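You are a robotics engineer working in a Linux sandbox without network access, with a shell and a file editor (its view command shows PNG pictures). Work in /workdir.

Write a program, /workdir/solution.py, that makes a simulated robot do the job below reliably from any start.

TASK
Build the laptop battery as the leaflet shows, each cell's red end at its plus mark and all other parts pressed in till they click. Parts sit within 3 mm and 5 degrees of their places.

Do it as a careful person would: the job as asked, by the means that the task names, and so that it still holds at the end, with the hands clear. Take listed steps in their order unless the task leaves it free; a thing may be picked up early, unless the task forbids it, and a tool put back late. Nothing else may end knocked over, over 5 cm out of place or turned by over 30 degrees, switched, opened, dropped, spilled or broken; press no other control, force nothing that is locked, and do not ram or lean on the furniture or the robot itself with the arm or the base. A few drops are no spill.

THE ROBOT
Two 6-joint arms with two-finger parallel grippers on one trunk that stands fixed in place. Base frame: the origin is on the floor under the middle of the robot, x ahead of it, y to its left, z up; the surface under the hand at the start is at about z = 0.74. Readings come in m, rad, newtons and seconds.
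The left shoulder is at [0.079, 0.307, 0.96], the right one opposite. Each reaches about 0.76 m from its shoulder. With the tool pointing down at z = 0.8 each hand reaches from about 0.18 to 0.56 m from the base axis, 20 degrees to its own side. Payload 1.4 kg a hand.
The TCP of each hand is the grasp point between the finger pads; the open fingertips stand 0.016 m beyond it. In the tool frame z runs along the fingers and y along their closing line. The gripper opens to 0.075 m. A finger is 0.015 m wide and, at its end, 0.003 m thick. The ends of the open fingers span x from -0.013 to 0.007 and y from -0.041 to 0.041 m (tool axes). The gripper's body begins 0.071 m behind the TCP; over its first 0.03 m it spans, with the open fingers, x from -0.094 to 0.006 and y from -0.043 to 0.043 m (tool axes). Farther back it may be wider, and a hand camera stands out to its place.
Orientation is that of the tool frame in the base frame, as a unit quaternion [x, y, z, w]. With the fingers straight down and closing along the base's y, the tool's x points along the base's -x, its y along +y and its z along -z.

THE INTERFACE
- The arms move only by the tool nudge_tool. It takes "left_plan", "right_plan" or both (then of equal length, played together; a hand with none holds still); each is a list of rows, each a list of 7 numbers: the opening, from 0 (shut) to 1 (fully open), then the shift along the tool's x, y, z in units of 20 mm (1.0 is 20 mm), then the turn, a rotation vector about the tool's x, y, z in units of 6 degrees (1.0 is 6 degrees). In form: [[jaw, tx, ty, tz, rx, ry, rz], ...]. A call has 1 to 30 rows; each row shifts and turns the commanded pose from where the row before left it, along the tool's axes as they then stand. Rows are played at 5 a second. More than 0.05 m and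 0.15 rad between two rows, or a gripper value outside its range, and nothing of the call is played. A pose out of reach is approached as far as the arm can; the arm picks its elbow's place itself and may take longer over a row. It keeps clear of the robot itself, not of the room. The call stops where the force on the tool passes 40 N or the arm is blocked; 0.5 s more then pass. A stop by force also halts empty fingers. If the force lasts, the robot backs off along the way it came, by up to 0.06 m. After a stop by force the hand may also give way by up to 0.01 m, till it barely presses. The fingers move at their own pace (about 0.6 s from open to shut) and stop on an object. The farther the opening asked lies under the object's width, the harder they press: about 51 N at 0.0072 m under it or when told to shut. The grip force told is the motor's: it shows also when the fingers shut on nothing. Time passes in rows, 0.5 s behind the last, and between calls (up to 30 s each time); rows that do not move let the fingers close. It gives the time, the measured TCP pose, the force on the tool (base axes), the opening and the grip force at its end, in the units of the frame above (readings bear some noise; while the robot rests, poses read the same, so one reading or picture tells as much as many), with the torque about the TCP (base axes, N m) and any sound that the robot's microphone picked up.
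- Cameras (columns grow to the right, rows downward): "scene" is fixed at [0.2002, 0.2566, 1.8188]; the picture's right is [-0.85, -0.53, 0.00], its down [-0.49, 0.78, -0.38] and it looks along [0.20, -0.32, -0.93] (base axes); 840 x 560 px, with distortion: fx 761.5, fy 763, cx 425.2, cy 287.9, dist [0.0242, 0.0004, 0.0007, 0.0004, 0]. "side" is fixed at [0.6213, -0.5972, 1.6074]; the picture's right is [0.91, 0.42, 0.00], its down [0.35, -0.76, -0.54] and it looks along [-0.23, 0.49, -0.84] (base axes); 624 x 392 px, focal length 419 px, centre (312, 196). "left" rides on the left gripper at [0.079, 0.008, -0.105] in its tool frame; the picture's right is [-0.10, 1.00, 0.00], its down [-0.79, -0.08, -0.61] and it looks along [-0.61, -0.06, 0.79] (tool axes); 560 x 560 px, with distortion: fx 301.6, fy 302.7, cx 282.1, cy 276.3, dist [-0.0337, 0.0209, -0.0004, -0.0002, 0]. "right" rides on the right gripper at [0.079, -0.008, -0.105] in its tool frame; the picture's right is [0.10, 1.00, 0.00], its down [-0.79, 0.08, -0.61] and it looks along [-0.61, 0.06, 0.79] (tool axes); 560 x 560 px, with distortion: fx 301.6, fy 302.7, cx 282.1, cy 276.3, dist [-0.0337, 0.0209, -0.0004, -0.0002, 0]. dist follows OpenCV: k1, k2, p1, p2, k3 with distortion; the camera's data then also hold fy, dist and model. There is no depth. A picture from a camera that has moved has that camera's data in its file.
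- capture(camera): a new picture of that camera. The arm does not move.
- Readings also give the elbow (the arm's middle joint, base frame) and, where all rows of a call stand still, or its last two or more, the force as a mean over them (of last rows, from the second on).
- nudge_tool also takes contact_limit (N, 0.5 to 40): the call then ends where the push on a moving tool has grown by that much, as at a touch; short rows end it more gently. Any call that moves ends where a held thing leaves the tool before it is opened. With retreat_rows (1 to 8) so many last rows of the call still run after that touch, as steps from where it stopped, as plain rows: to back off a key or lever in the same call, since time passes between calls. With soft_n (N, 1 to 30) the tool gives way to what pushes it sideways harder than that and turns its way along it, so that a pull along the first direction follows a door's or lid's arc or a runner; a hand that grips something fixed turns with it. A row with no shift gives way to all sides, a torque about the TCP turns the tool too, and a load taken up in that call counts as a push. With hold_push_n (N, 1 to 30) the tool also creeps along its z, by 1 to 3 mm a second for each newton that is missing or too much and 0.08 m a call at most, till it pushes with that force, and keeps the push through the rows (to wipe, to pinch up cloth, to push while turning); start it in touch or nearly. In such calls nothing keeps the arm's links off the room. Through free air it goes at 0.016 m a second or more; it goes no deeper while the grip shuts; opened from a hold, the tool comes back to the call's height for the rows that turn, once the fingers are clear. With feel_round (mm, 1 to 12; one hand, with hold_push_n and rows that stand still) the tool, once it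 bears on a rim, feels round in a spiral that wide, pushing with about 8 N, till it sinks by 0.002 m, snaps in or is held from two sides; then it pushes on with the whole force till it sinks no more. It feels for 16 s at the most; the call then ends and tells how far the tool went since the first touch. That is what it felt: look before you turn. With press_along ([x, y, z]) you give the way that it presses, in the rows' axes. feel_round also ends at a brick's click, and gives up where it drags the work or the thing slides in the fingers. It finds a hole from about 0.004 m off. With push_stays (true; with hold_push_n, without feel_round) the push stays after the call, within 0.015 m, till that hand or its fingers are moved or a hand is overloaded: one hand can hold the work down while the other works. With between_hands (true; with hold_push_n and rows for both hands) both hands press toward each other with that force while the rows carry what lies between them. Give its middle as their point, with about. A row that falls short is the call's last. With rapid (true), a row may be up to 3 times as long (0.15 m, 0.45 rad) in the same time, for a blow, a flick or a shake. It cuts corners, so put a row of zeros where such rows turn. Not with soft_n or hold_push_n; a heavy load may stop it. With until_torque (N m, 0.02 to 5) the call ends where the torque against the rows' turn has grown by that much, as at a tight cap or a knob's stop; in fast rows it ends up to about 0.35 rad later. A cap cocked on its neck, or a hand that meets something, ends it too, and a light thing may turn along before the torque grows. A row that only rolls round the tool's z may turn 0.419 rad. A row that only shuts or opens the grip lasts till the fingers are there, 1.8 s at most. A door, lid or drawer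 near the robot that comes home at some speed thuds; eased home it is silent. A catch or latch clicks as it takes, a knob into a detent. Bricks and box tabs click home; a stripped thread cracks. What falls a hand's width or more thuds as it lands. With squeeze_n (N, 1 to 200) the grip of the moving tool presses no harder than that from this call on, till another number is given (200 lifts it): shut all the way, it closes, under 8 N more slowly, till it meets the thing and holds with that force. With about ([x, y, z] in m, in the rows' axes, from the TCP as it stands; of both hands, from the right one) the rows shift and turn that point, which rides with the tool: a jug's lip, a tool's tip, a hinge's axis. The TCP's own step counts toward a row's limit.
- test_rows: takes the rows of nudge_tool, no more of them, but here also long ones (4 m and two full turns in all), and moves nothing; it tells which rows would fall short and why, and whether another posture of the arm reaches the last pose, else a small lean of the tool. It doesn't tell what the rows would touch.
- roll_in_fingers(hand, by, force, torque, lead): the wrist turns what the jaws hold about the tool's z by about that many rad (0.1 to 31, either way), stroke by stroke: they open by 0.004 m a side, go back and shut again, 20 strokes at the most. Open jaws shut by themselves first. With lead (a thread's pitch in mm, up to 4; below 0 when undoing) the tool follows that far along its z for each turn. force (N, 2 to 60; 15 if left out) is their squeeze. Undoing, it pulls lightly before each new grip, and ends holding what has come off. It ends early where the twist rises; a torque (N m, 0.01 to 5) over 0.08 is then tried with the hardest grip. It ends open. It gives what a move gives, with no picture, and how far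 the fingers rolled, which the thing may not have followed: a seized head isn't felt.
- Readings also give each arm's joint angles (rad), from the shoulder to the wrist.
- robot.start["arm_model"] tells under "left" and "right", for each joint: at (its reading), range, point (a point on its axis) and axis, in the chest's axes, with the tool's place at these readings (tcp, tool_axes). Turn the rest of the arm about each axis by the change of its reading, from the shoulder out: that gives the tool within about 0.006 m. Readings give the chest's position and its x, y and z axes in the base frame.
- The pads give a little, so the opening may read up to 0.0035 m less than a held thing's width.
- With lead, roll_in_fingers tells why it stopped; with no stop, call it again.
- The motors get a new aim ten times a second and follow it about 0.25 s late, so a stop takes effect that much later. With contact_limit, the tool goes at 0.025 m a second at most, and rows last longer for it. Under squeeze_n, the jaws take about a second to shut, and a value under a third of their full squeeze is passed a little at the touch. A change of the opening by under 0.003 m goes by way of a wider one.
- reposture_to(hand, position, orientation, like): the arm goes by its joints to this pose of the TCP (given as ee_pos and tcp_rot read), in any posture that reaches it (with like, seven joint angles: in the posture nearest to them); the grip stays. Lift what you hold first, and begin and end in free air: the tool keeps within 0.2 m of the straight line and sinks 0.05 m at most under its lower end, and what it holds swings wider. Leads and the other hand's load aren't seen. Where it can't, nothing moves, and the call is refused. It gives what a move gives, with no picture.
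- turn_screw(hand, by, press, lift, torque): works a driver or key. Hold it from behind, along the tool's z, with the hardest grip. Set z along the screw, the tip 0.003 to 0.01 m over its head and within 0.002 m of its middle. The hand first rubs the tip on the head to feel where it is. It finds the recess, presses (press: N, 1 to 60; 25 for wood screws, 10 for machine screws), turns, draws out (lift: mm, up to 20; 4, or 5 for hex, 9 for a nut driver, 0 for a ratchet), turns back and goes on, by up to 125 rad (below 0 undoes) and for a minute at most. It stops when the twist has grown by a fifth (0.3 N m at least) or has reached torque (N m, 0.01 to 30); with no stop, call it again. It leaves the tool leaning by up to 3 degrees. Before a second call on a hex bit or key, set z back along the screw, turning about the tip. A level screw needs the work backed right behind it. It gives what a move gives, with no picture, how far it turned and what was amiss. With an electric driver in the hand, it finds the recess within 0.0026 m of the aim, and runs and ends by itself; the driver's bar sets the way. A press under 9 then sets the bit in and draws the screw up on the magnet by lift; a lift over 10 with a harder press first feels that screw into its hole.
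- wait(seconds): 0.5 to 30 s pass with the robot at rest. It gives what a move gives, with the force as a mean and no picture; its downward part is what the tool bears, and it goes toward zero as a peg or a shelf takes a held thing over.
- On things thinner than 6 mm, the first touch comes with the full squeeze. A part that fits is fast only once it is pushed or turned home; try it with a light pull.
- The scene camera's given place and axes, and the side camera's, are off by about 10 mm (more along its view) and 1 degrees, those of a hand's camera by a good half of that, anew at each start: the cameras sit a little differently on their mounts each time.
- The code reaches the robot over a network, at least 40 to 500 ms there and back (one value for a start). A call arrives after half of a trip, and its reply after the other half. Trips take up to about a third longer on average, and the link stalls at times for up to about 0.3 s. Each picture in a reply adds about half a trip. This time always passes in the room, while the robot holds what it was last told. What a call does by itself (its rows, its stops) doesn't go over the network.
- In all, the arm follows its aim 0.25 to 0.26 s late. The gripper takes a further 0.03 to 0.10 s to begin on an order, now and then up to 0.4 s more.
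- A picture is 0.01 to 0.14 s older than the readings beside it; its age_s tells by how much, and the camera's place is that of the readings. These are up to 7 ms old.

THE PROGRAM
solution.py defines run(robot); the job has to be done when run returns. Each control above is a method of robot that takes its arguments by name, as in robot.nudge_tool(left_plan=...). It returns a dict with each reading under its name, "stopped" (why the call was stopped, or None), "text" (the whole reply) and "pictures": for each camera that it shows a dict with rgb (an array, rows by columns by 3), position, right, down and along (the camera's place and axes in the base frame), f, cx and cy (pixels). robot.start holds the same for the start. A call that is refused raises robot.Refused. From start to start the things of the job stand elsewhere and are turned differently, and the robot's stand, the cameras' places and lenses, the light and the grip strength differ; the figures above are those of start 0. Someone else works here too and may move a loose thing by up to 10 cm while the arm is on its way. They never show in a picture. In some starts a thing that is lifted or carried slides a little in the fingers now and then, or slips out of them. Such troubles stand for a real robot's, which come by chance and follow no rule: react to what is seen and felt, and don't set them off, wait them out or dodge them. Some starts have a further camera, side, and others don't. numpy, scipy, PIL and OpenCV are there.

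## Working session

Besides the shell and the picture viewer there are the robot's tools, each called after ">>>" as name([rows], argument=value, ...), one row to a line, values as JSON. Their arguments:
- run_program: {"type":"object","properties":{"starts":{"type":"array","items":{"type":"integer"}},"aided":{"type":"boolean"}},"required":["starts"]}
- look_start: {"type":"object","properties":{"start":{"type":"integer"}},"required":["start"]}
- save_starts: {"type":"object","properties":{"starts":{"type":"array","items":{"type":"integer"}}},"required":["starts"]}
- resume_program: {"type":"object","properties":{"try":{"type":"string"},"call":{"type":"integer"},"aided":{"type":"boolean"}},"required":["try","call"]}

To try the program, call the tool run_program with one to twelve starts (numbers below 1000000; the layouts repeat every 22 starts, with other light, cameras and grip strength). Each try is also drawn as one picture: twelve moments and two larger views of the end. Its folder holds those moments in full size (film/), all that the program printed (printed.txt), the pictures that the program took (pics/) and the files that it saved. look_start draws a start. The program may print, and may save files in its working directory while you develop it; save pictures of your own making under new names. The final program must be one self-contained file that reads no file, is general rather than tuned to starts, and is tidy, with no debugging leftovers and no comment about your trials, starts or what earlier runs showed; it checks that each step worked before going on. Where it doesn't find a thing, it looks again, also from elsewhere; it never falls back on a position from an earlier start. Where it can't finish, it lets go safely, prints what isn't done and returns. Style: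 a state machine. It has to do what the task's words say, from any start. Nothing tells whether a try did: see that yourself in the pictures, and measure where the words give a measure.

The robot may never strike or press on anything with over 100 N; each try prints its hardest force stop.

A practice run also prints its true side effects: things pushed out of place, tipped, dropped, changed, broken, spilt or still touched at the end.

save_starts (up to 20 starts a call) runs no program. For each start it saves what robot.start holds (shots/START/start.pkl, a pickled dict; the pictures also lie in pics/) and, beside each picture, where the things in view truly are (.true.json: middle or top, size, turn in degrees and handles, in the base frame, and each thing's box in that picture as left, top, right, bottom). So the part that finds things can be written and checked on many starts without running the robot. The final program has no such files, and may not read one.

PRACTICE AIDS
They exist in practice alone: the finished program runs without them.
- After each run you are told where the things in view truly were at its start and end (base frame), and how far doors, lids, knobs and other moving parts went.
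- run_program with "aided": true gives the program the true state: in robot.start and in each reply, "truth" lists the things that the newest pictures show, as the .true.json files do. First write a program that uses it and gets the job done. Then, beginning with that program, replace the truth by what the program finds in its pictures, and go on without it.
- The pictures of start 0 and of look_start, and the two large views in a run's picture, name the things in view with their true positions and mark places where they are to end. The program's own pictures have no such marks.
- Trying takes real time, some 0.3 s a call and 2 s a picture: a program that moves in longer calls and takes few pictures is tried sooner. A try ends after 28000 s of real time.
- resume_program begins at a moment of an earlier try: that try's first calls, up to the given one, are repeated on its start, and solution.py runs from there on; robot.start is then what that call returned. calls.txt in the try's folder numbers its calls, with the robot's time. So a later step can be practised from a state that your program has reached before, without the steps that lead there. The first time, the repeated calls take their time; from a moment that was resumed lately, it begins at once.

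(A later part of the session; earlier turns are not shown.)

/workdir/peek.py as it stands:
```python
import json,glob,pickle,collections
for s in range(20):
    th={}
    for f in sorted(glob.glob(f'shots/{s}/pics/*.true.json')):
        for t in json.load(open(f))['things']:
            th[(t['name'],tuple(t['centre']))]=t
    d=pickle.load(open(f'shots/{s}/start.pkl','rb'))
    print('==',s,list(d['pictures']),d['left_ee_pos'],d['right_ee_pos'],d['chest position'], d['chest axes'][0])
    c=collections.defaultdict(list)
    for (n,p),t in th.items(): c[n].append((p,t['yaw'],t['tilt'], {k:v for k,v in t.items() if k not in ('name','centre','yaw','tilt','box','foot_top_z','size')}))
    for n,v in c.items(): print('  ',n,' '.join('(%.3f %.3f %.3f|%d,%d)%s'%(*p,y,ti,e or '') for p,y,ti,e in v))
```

View /workdir/v/a.png

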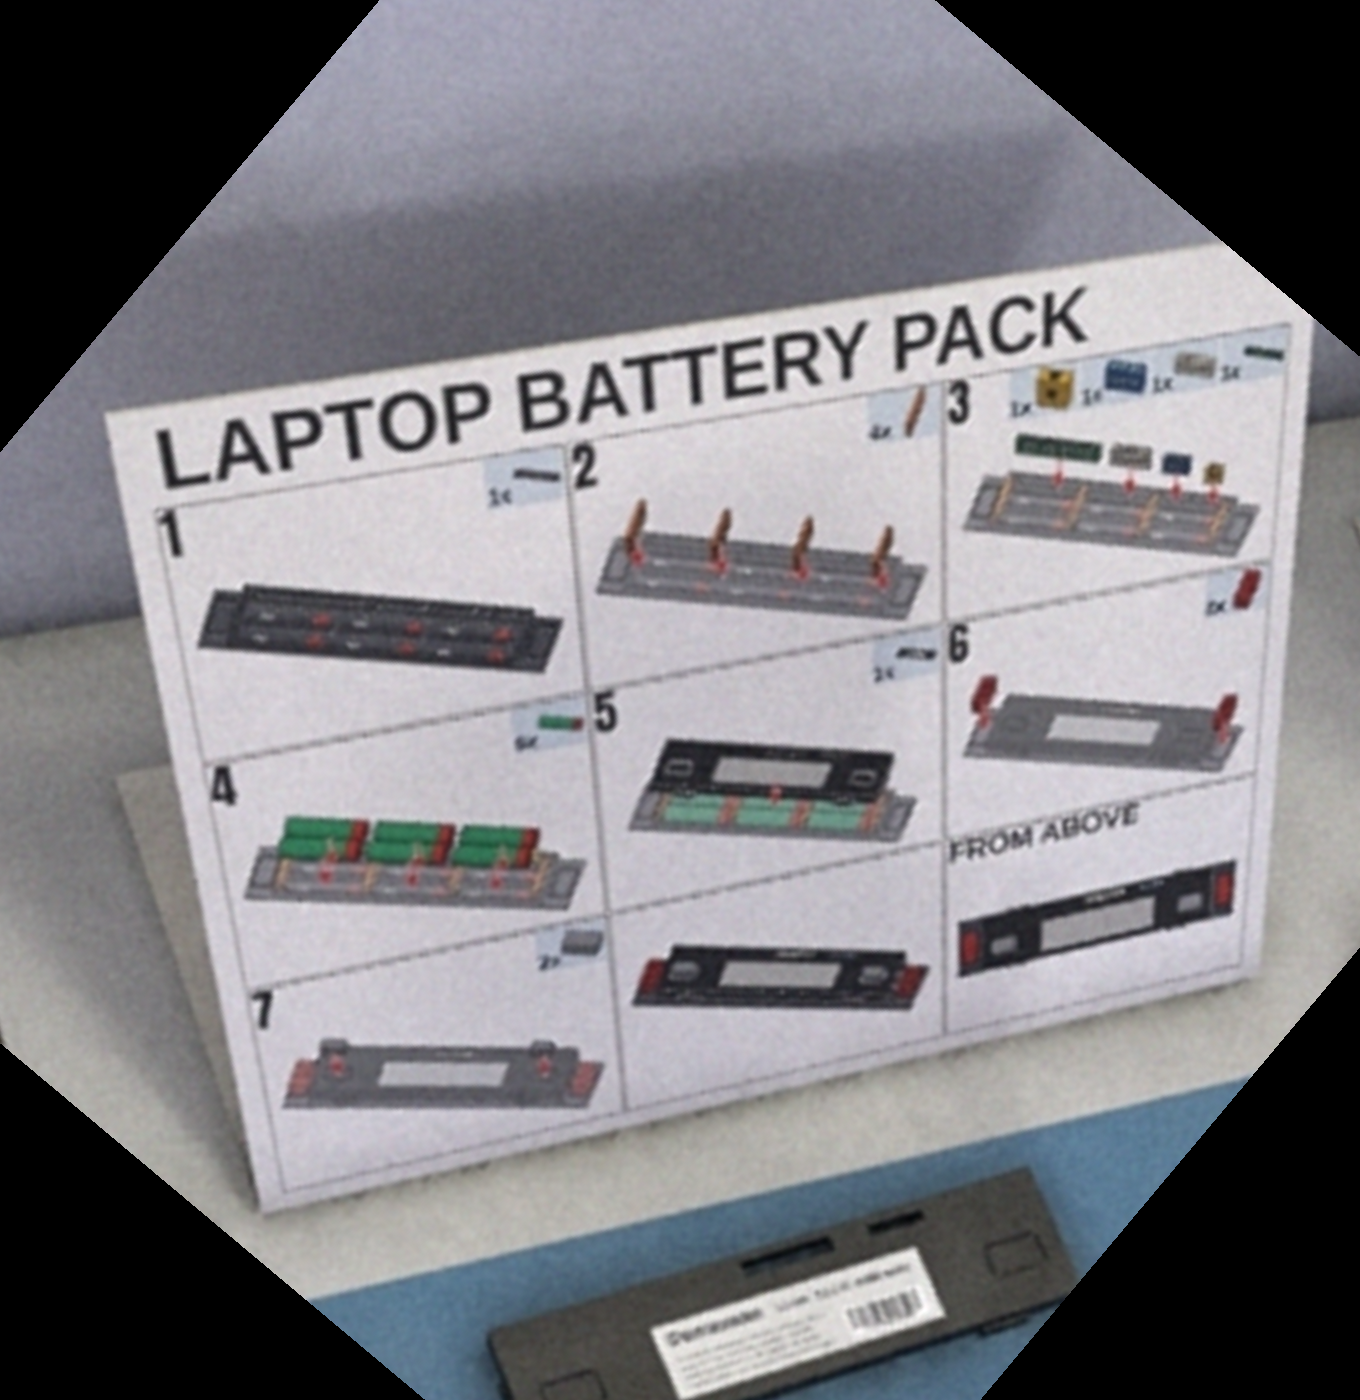

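```bash
cd /workdir; cat > geo.py <<'E'
import numpy as np, cv2, pickle, json
def proj(c,P):
    P=np.asarray(P,float); d=P-np.asarray(c['position'])
    x=d@np.asarray(c['right']); y=d@np.asarray(c['down']); z=d@np.asarray(c['along'])
    x=x/z;y=y/z
    k=c.get('dist')
    if k is not None:
        r2=x*x+y*y; s=1+k[0]*r2+k[1]*r2*r2+k[4]*r2**3
        x,y=x*s+2*k[2]*x*y+k[3]*(r2+2*x*x), y*s+k[2]*(r2+2*y*y)+2*k[3]*x*y
    return np.stack([c['f']*x+c['cx'],c.get('fy',c['f'])*y+c['cy']],-1)
def ortho(c,x0,x1,y0,y1,z,res):
    xs=np.arange(x1,x0,-res); ys=np.arange(y1,y0,-res)
    X,Y=np.meshgrid(xs,ys,indexing='ij')
    uv=proj(c,np.stack([X,Y,np.full_like(X,z)],-1)).astype(np.float32)
    return cv2.remap(c['rgb'],uv[...,0],uv[...,1],cv2.INTER_CUBIC)
def load(s): return pickle.load(open(f'/workdir/shots/{s}/start.pkl','rb'))
def save(n,im): cv2.imwrite(n,im[...,::-1] if im.ndim==3 else im)
E
python3 -c "
from geo import *
for k in range(2):
  ims=[]
  for s in range(10*k,10*k+9):
    c=load(s)['pictures']['scene']
    im=ortho(c,0.13,0.85,-0.42,0.42,0.745,0.0014).copy()
    cv2.putText(im,str(s),(5,30),0,1,(255,255,0),2)
    ims.append(im)
  save(f'v/m{k}.png',np.vstack([np.hstack(ims[i*3:i*3+3]) for i in range(3)]))
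"; python3 peek.py | tail -32; for s in 0 1 2; do for f in shots/$s/pics/*.true.json; do python3 -c "
import json,sys
d=json.load(open('$f')); print('$f',len(d['things']),sorted(set(t['name'] for t in d['things'])))"; done; done
```

```text
   white connector block (0.561 -0.288 0.749|106,0)
   blue charge gauge (0.358 -0.102 0.748|-146,0)
   yellow heat sensor (0.381 0.181 0.748|-158,0)
   black battery lid (0.630 -0.065 0.749|-90,0)
   red locking tab (0.350 -0.260 0.748|-21,0)
== 17 ['scene', 'right', 'left', 'side'] [0.3047, 0.1374, 0.9865] [0.3145, -0.1082, 0.96] [0.0, -0.0001, 0.96] [1.0, -0.0004, 0.0]
   green cell (0.242 0.227 0.749|-80,0) (0.322 0.225 0.753|-98,101) (0.384 0.225 0.753|-90,0) (0.426 0.225 0.753|-90,0) (0.501 0.276 0.749|-10,0) (0.549 0.169 0.749|21,157)
   orange contact plate (0.469 -0.272 0.749|14,0) (0.304 -0.028 0.749|147,0) (0.325 -0.089 0.749|-56,0) (0.250 -0.135 0.749|-12,0)
   green protection board (0.277 0.287 0.748|-4,0)
   white connector block (0.422 -0.273 0.749|-96,0)
   blue charge gauge (0.301 -0.260 0.748|80,0)
   yellow heat sensor (0.285 -0.145 0.748|39,0)
   black battery lid (0.530 0.035 0.749|-90,0)
   red locking tab (0.241 -0.081 0.748|-49,0)
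== 18 ['scene', 'right', 'left', 'side'] [0.3283, 0.2191, 0.9586] [0.2963, -0.4071, 0.9834] [0.0002, -0.0001, 0.96] [1.0, 0.0, 0.0]
   green cell (0.296 0.306 0.749|103,0) (0.389 0.347 0.749|10,11) (0.434 0.275 0.753|-90,0) (0.476 0.275 0.753|-90,0) (0.518 0.275 0.753|-90,7) (0.625 0.303 0.749|-60,0)
   orange contact plate (0.313 -0.021 0.749|132,0) (0.568 0.202 0.749|41,0) (0.519 -0.195 0.749|26,0) (0.463 -0.143 0.749|112,0)
   green protection board (0.372 -0.085 0.748|57,0)
   white connector block (0.376 0.143 0.749|-123,0)
   blue charge gauge (0.362 0.203 0.748|-4,0)
   yellow heat sensor (0.524 -0.111 0.748|103,0)
   black battery lid (0.556 0.051 0.749|-77,0)
   red locking tab (0.471 -0.234 0.748|47,0)
== 19 ['scene', 'right', 'left', 'side'] [0.2999, 0.2588, 0.9799] [0.2708, -0.0249, 0.959] [0.0001, -0.0002, 0.96] [1.0, -0.0004, 0.0]
   green cell (0.350 0.345 0.753|-89,42) (0.392 0.325 0.753|-90,0) (0.434 0.325 0.753|-90,0) (0.476 0.325 0.753|-90,0) (0.518 0.325 0.753|-90,1) (0.501 0.395 0.749|-152,11)
   orange contact plate (0.360 0.021 0.749|-174,0) (0.486 0.272 0.749|83,0) (0.389 -0.167 0.749|-55,0) (0.477 -0.174 0.749|73,0)
   green protection board (0.352 -0.091 0.748|-58,0)
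   white connector block (0.329 -0.001 0.749|-92,0)
   blue charge gauge (0.310 0.214 0.748|155,0)
   yellow heat sensor (0.379 0.135 0.748|-40,0)
   black battery lid (0.580 0.135 0.749|-90,0)
   red locking tab (0.430 -0.098 0.748|-116,0)
shots/0/pics/000_left.true.json 16 ['black battery lid', 'blue charge gauge', 'green cell', 'green protection board', 'orange contact plate', 'red locking tab', 'white connector block', 'yellow heat sensor']
shots/0/pics/000_right.true.json 16 ['black battery lid', 'blue charge gauge', 'green cell', 'green protection board', 'orange contact plate', 'red locking tab', 'white connector block', 'yellow heat sensor']
shots/0/pics/000_scene.true.json 16 ['black battery lid', 'blue charge gauge', 'green cell', 'green protection board', 'orange contact plate', 'red locking tab', 'white connector block', 'yellow heat sensor']
shots/0/pics/000_side.true.json 16 ['black battery lid', 'blue charge gauge', 'green cell', 'green protection board', 'orange contact plate', 'red locking tab', 'white connector block', 'yellow heat sensor']
shots/1/pics/000_left.true.json 16 ['black battery lid', 'blue charge gauge', 'green cell', 'green protection board', 'orange contact plate', 'red locking tab', 'white connector block', 'yellow heat sensor']
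shots/1/pics/000_right.true.json 16 ['black battery lid', 'blue charge gauge', 'green cell', 'green protection board', 'orange contact plate', 'red locking tab', 'white connector block', 'yellow heat sensor']
shots/1/pics/000_scene.true.json 16 ['black battery lid', 'blue charge gauge', 'green cell', 'green protection board', 'orange contact plate', 'red locking tab', 'white connector block', 'yellow heat sensor']
shots/1/pics/000_side.true.json 16 ['black battery lid', 'blue charge gauge', 'green cell', 'green protection board', 'orange contact plate', 'red locking tab', 'white connector block', 'yellow heat sensor']
shots/2/pics/000_left.true.json 16 ['black battery lid', 'blue charge gauge', 'green cell', 'green protection board', 'orange contact plate', 'red locking tab', 'white connector block', 'yellow heat sensor']
shots/2/pics/000_right.true.json 16 ['black battery lid', 'blue charge gauge', 'green cell', 'green protection board', 'orange contact plate', 'red locking tab', 'white connector block', 'yellow heat sensor']
shots/2/pics/000_scene.true.json 16 ['black battery lid', 'blue charge gauge', 'green cell', 'green protection board', 'orange contact plate', 'red locking tab', 'white connector block', 'yellow heat sensor']
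shots/2/pics/000_side.true.json 16 ['black battery lid', 'blue charge gauge', 'green cell', 'green protection board', 'orange contact plate', 'red locking tab', 'white connector block', 'yellow heat sensor']
```

View /workdir/v/m0.png

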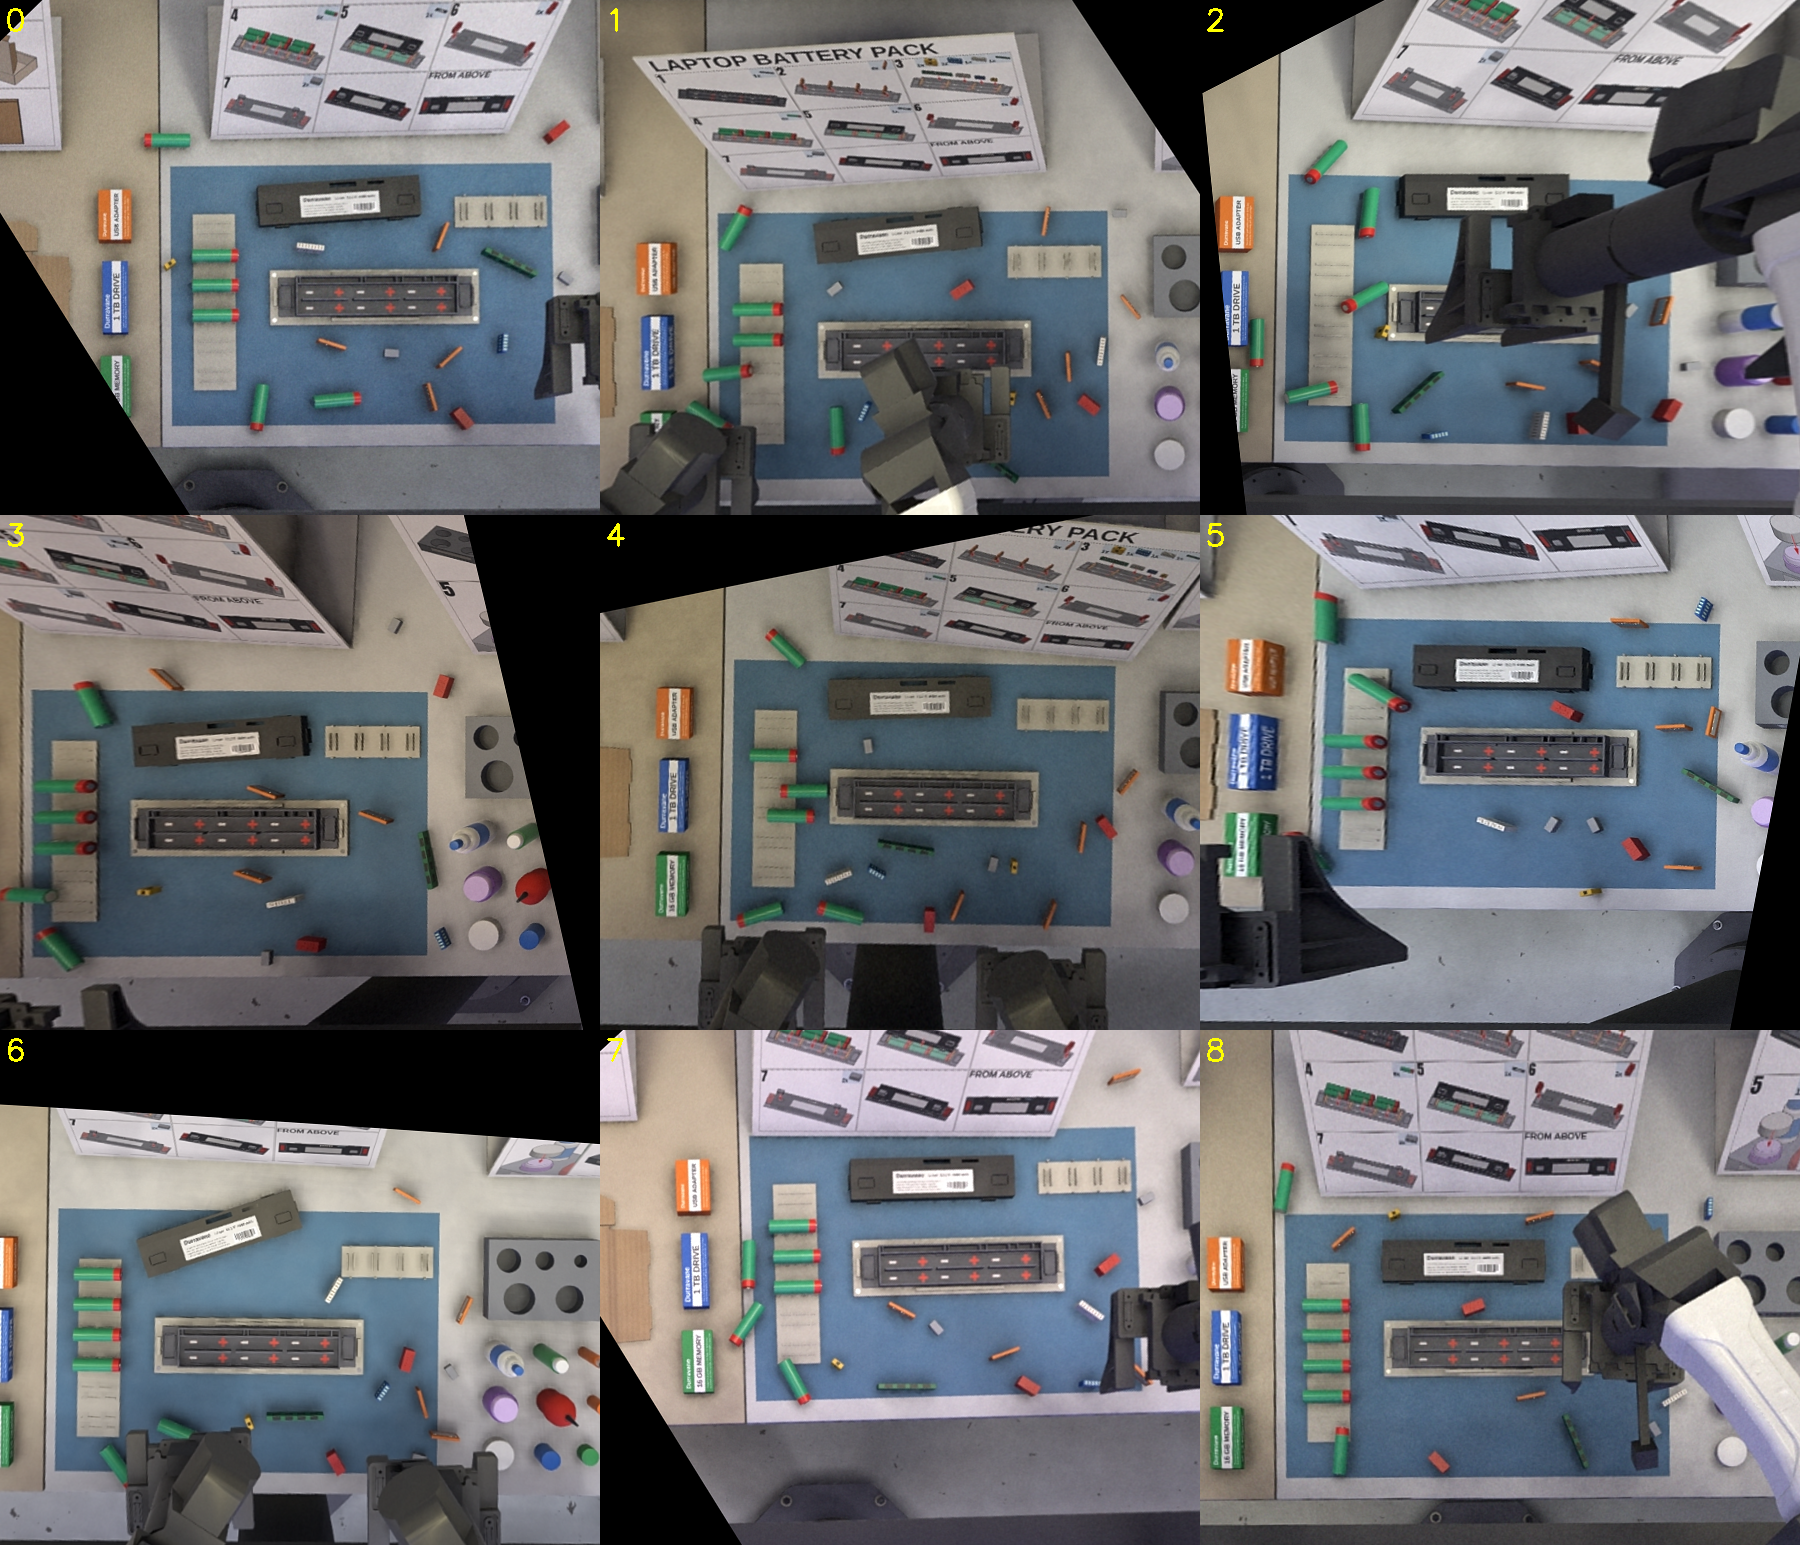

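>>> save_starts(starts=[20,21,22,23,24,25,26,27,28,29,30,31,32,33,34,35,36,37,38,39])

```text
shots/20: start.pkl, pics/000_scene.true.json, pics/000_right.true.json, pics/000_left.true.json, pics/000_side.true.json
shots/21: start.pkl, pics/000_scene.true.json, pics/000_right.true.json, pics/000_left.true.json, pics/000_side.true.json
shots/22: start.pkl, pics/000_scene.true.json, pics/000_right.true.json, pics/000_left.true.json, pics/000_side.true.json
shots/23: start.pkl, pics/000_scene.true.json, pics/000_right.true.json, pics/000_left.true.json, pics/000_side.true.json
shots/24: start.pkl, pics/000_scene.true.json, pics/000_right.true.json, pics/000_left.true.json, pics/000_side.true.json
shots/25: start.pkl, pics/000_scene.true.json, pics/000_right.true.json, pics/000_left.true.json, pics/000_side.true.json
shots/26: start.pkl, pics/000_scene.true.json, pics/000_right.true.json, pics/000_left.true.json, pics/000_side.true.json
shots/27: start.pkl, pics/000_scene.true.json, pics/000_right.true.json, pics/000_left.true.json, pics/000_side.true.json
shots/28: start.pkl, pics/000_scene.true.json, pics/000_right.true.json, pics/000_left.true.json, pics/000_side.true.json
shots/29: start.pkl, pics/000_scene.true.json, pics/000_right.true.json, pics/000_left.true.json, pics/000_side.true.json
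shots/30: start.pkl, pics/000_scene.true.json, pics/000_right.true.json, pics/000_left.true.json, pics/000_side.true.json
shots/31: start.pkl, pics/000_scene.true.json, pics/000_right.true.json, pics/000_left.true.json, pics/000_side.true.json
shots/32: start.pkl, pics/000_scene.true.json, pics/000_right.true.json, pics/000_left.true.json, pics/000_side.true.json
shots/33: start.pkl, pics/000_scene.true.json, pics/000_right.true.json, pics/000_left.true.json, pics/000_side.true.json
shots/34: start.pkl, pics/000_scene.true.json, pics/000_right.true.json, pics/000_left.true.json, pics/000_side.true.json
shots/35: start.pkl, pics/000_scene.true.json, pics/000_right.true.json, pics/000_left.true.json, pics/000_side.true.json
shots/36: start.pkl, pics/000_scene.true.json, pics/000_right.true.json, pics/000_left.true.json, pics/000_side.true.json
shots/37: start.pkl, pics/000_scene.true.json, pics/000_right.true.json, pics/000_left.true.json, pics/000_side.true.json
shots/38: start.pkl, pics/000_scene.true.json, pics/000_right.true.json, pics/000_left.true.json, pics/000_side.true.json
shots/39: start.pkl, pics/000_scene.true.json, pics/000_right.true.json, pics/000_left.true.json, pics/000_side.true.json
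```

```bash
cd /workdir; cat > solution.py <<'E'
import numpy as np, pickle, time, os
from scipy.spatial.transform import Rotation as Rot
DOWN=np.diag([-1.,1,-1])
def run(robot):
    print(os.getcwd())
    log=[robot.start]
    st=robot.start
    cmd={h:(np.array(st[h+'_ee_pos']),Rot.from_quat(st[h+'_tcp_rot']).as_matrix()) for h in ('left','right')}
    def move(h,p,R,jaw=1,step=0.02,hold=0):
        p0,R0=cmd[h]; p=np.array(p,float)
        rv=Rot.from_matrix(R0.T@R).as_rotvec()
        n=int(max(1,np.ceil(np.linalg.norm(p-p0)/step),np.ceil(np.linalg.norm(rv)/0.1)))
        rows=[];Rc=R0
        for i in range(n):
            rows.append([jaw,*(Rc.T@(p-p0)/n/0.02),*(rv/n/np.radians(6))]); Rc=Rc@Rot.from_rotvec(rv/n).as_matrix()
        rows+=[[jaw,0,0,0,0,0,0]]*hold
        t=time.time()
        r=robot.nudge_tool(**{h+'_plan':[[float(x) for x in r] for r in rows]})
        cmd[h]=(p,R)
        print('move',h,p,'err',np.round((np.array(r[h+'_ee_pos'])-p)*1000,1),np.round(np.degrees(Rot.from_matrix(Rot.from_quat(r[h+'_tcp_rot']).as_matrix()@R.T).as_rotvec()),2),r[h+'_force'],r['stopped'],list(r['pictures']),r['clock'],round(time.time()-t,2))
        log.append(r); return r
    def cap(c):
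        t=time.time(); r=robot.capture(camera=c); log.append(r); print('cap',c,list(r['pictures']),r.get('clock'),round(time.time()-t,2)); return r
    r=move('right',[0.40,-0.12,0.88],DOWN); print(r['text']); print([k for k in r])
    r=cap('right'); print(r['text']); print([k for k in r])
    tilt=lambda a:Rot.from_euler('y',a,degrees=True).as_matrix()@DOWN
    yaw=lambda a:Rot.from_euler('z',a,degrees=True).as_matrix()
    for p,R in [([0.46,-0.10,0.82],DOWN),([0.46,-0.18,0.80],DOWN),([0.46,-0.18,0.80],DOWN),([0.46,-0.18,0.80],DOWN),([0.46,-0.03,0.80],DOWN),([0.44,-0.10,0.82],tilt(25)),([0.44,-0.18,0.80],tilt(25)),([0.44,-0.12,0.80],yaw(90)@DOWN),([0.44,-0.18,0.80],yaw(90)@DOWN),([0.44,-0.18,0.84],DOWN),([0.58,-0.15,0.90],tilt(-25))]:
        r=move('right',p,R)
        if 'right' not in r['pictures']: cap('right')
    pickle.dump(log,open('log.pkl','wb'))
E
```

```text
(no output)
```

>>> run_program(starts=[0], aided=true)

```text
start 0: the program ran to its end; ended at 25 s after 24 calls; force stops 0; side effects: none; picture: runs/004_start0/film.png
truly, at the start (base frame, m): green cell middle [0.304, 0.064, 0.749], turned 171.0 degrees; green cell middle [0.314, -0.044, 0.749], turned -85.0 degrees; green cell middle [0.434, 0.125, 0.753], turned -90.0 degrees; green cell middle [0.476, 0.125, 0.753], turned -90.0 degrees; green cell middle [0.518, 0.125, 0.753], turned -90.0 degrees; green cell middle [0.683, 0.191, 0.749], turned 89.0 degrees; orange contact plate middle [0.373, -0.202, 0.749], turned 42.0 degrees; orange contact plate middle [0.392, -0.037, 0.749], turned 162.0 degrees; orange contact plate middle [0.542, -0.192, 0.749], turned 68.0 degrees; orange contact plate middle [0.317, -0.175, 0.749], turned 106.0 degrees; green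 protection board middle [0.506, -0.289, 0.748], turned 63.0 degrees; white connector block middle [0.528, -0.008, 0.749], turned -97.0 degrees; blue charge gauge middle [0.392, -0.277, 0.748], turned -4.0 degrees; yellow heat sensor middle [0.507, 0.188, 0.748], turned -55.0 degrees; black battery lid middle [0.594, -0.05, 0.749], turned -87.0 degrees; red locking tab middle [0.287, -0.219, 0.748], turned 129.0 degrees
truly, at the end (base frame, m): green cell middle [0.304, 0.064, 0.749], turned 171.0 degrees; green cell middle [0.314, -0.044, 0.749], turned -85.0 degrees; green cell middle [0.434, 0.125, 0.753], turned -90.0 degrees; green cell middle [0.476, 0.125, 0.753], turned -90.0 degrees; green cell middle [0.518, 0.125, 0.753], turned -90.0 degrees; green cell middle [0.683, 0.191, 0.749], turned 89.0 degrees; orange contact plate middle [0.373, -0.202, 0.749], turned 42.0 degrees; orange contact plate middle [0.392, -0.037, 0.749], turned 162.0 degrees; orange contact plate middle [0.542, -0.192, 0.749], turned 68.0 degrees; orange contact plate middle [0.317, -0.175, 0.749], turned 106.0 degrees; green protection board middle [0.506, -0.289, 0.748], turned 63.0 degrees; white connector block middle [0.528, -0.008, 0.749], turned -97.0 degrees; blue charge gauge middle [0.392, -0.277, 0.748], turned -4.0 degrees; yellow heat sensor middle [0.507, 0.188, 0.748], turned -55.0 degrees; black battery lid middle [0.594, -0.05, 0.749], turned -87.0 degrees; red locking tab middle [0.287, -0.219, 0.748], turned 129.0 degrees

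right_ee_pos: [0.3979, -0.1213, 0.8852]
right_tcp_rot: [-0.001, 1.0, 0.005, 0.001]
right_force: [-2.8, -2.0, -1.1]
right_moment: [0.0, 0.0, 0.04]
right_opening: 0.0749
right_gripper_force: 0.1
right_joint angles: [0.435, 0.618, 0.0, 1.393, 1.124, 1.562, 0.433]
right_elbow: [0.2169, -0.2272, 1.1752]
right joints allow a turn about the tool's z of: [1.571, -2.618]
chest position: [-0.0001, -0.0001, 0.96]
chest axes: [[1.0, 0.0, 0.0], [0.0, 1.0, 0.0], [0.0, 0.0, 1.0]]
['stopped', 'text', 'clock', 'left_ee_pos', 'left_tcp_rot', 'left_force', 'left_moment', 'left_opening', 'left_gripper_force', 'left_joint angles', 'left_elbow', 'right_ee_pos', 'right_tcp_rot', 'right_force', 'right_moment', 'right_opening', 'right_gripper_force', 'right_joint angles', 'right_elbow', "right joints allow a turn about the tool's z of", 'chest position', 'chest axes', 'truth', 'pictures']
cap right ['right'] None 0.76
taken
['stopped', 'text', 'taken', 'truth', 'pictures']
move right [ 0.46 -0.1   0.82] err [0.5 3.6 5.7] [ 0.8  -0.57 -0.11] [-3.6, -1.4, -0.5] None [] 4.3 0.53
cap right ['right'] None 0.69
move right [ 0.46 -0.18  0.8 ] err [-1.8  2.8 -5.7] [ 0.11  1.26 -0.11] [2.6, 1.2, -0.4] None [] 5.9 0.51
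cap right ['right'] None 0.89
move right [ 0.46 -0.18  0.8 ] err [-1.8  2.5 -5.7] [ 0.    1.26 -0.23] [1.6, 1.2, -0.9] None [] 6.8 0.3
cap right ['right'] None 0.65
move right [ 0.46 -0.18  0.8 ] err [-1.8  2.5 -5.7] [ 0.    1.26 -0.23] [2.6, 0.9, -0.2] None [] 7.7 0.26
cap right ['right'] None 0.63
move right [ 0.46 -0.03  0.8 ] err [2.2 0.2 6.4] [ 1.03 -0.46  0.23] [-4.3, -3.5, 0.8] None [] 9.9 0.88
cap right ['right'] None 0.65
move right [ 0.44 -0.1   0.82] err [ 17.7  52.3 -12.7] [  0.45 -19.15  -0.1 ] [-2.3, -1.6, -0.8] None [] 11.0 0.38
cap right ['right'] None 0.92
move right [ 0.44 -0.18  0.8 ] err [ 15.9  49.7 -20.2] [ -0.16 -16.4   -0.2 ] [3.8, 2.1, -0.7] None [] 12.7 0.57
cap right ['right'] None 0.66
move right [ 0.44 -0.12  0.8 ] err [ 17.6  44.8 -19.9] [ -0.73 -16.83  -0.57] [3.0, 2.9, 0.0] None [] 16.9 1.55
cap right ['right'] None 1.11
move right [ 0.44 -0.18  0.8 ] err [ 16.6  48.8 -18.3] [ -0.65 -17.09  -0.33] [0.5, 0.7, -0.1] None [] 18.3 0.39
cap right ['right'] None 0.59
move right [ 0.44 -0.18  0.84] err [  8.5  49.  -20.2] [ -0.35 -17.83   0.58] [2.5, 2.4, -0.9] None [] 22.2 1.1
cap right ['right'] None 1.01
move right [ 0.58 -0.15  0.9 ] err [-23.5  46.3  21.3] [  0.27 -16.69  -0.17] [-4.2, -1.4, -0.3] None [] 24.4 0.72
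cap right ['right'] None 0.67
```

```bash
cd /workdir; ls runs/004_start0 runs/004_start0/pics; head -30 runs/004_start0/printed.txt; cat runs/004_start0/calls.txt | cut -c1-200 | head -8; python3 -c "
from PIL import Image
import glob
fs=sorted(glob.glob('runs/004_start0/pics/*right.png'))
print(fs)
ims=[Image.open(f) for f in fs]
o=Image.new('RGB',(1680,1120))
for i,k in enumerate([2,3,6,9,10,12]): o.paste(ims[k].rotate(180),(i%3*560,i//3*560))
o.save('v/a.png')
"
```

```text
runs/004_start0:
calls.txt
film
film.png
log.pkl
pics
printed.txt
solution.py

runs/004_start0/pics:
000_left.json
000_left.png
000_right.json
000_right.png
000_scene.json
000_scene.png
000_side.json
000_side.png
002_right.json
002_right.png
004_right.json
004_right.png
007_right.json
007_right.png
009_right.json
009_right.png
011_right.json
011_right.png
013_right.json
013_right.png
016_right.json
016_right.png
018_right.json
018_right.png
021_right.json
021_right.png
023_right.json
023_right.png
026_right.json
026_right.png
028_right.json
028_right.png
/workdir/runs/004_start0
move right [ 0.4  -0.12  0.88] err [-2.1 -1.3  5.2] [ 0.57 -0.11  0.11] [-2.8, -2.0, -1.1] None [] 2.6 0.95
clock: 2.6
left_ee_pos: [0.299, 0.4029, 0.9569]
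left_tcp_rot: [-0.001, 1.0, 0.004, -0.003]
left_force: [-0.9, -0.6, 0.7]
left_moment: [-0.01, 0.0, -0.01]
left_opening: 0.0749
left_gripper_force: 0.1
left_joint angles: [-0.344, 0.117, 0.0, 1.794, 1.234, 1.58, -0.342]
left_elbow: [0.108, 0.3169, 1.2219]
right_ee_pos: [0.3979, -0.1213, 0.8852]
right_tcp_rot: [-0.001, 1.0, 0.005, 0.001]
right_force: [-2.8, -2.0, -1.1]
right_moment: [0.0, 0.0, 0.04]
right_opening: 0.0749
right_gripper_force: 0.1
right_joint angles: [0.435, 0.618, 0.0, 1.393, 1.124, 1.562, 0.433]
right_elbow: [0.2169, -0.2272, 1.1752]
right joints allow a turn about the tool's z of: [1.571, -2.618]
chest position: [-0.0001, -0.0001, 0.96]
chest axes: [[1.0, 0.0, 0.0], [0.0, 1.0, 0.0], [0.0, 0.0, 1.0]]
['stopped', 'text', 'clock', 'left_ee_pos', 'left_tcp_rot', 'left_force', 'left_moment', 'left_opening', 'left_gripper_force', 'left_joint angles', 'left_elbow', 'right_ee_pos', 'right_tcp_rot', 'right_force', 'right_moment', 'right_opening', 'right_gripper_force', 'right_joint angles', 'right_elbow', "right joints allow a turn about the tool's z of", 'chest position', 'chest axes', 'truth', 'pictures']
cap right ['right'] None 0.76
taken
['stopped', 'text', 'taken', 'truth', 'pictures']
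move right [ 0.46 -0.1   0.82] err [0.5 3.6 5.7] [ 0.8  -0.57 -0.11] [-3.6, -1.4, -0.5] None [] 4.3 0.53
cap right ['right'] None 0.69
move right [ 0.46 -0.18  0.8 ] err [-1.8  2.8 -5.7] [ 0.11  1.26 -0.11] [2.6, 1.2, -0.4] None [] 5.9 0.51
cap right ['right'] None 0.89
1 2.6 s nudge_tool
2 2.6 s capture
3 4.3 s nudge_tool
4 4.3 s capture
5 5.9 s nudge_tool
6 6.0 s capture
7 6.8 s nudge_tool
8 6.9 s capture
['runs/004_start0/pics/000_right.png', 'runs/004_start0/pics/002_right.png', 'runs/004_start0/pics/004_right.png', 'runs/004_start0/pics/007_right.png', 'runs/004_start0/pics/009_right.png', 'runs/004_start0/pics/011_right.png', 'runs/004_start0/pics/013_right.png', 'runs/004_start0/pics/016_right.png', 'runs/004_start0/pics/018_right.png', 'runs/004_start0/pics/021_right.png', 'runs/004_start0/pics/023_right.png', 'runs/004_start0/pics/026_right.png', 'runs/004_start0/pics/028_right.png']
```

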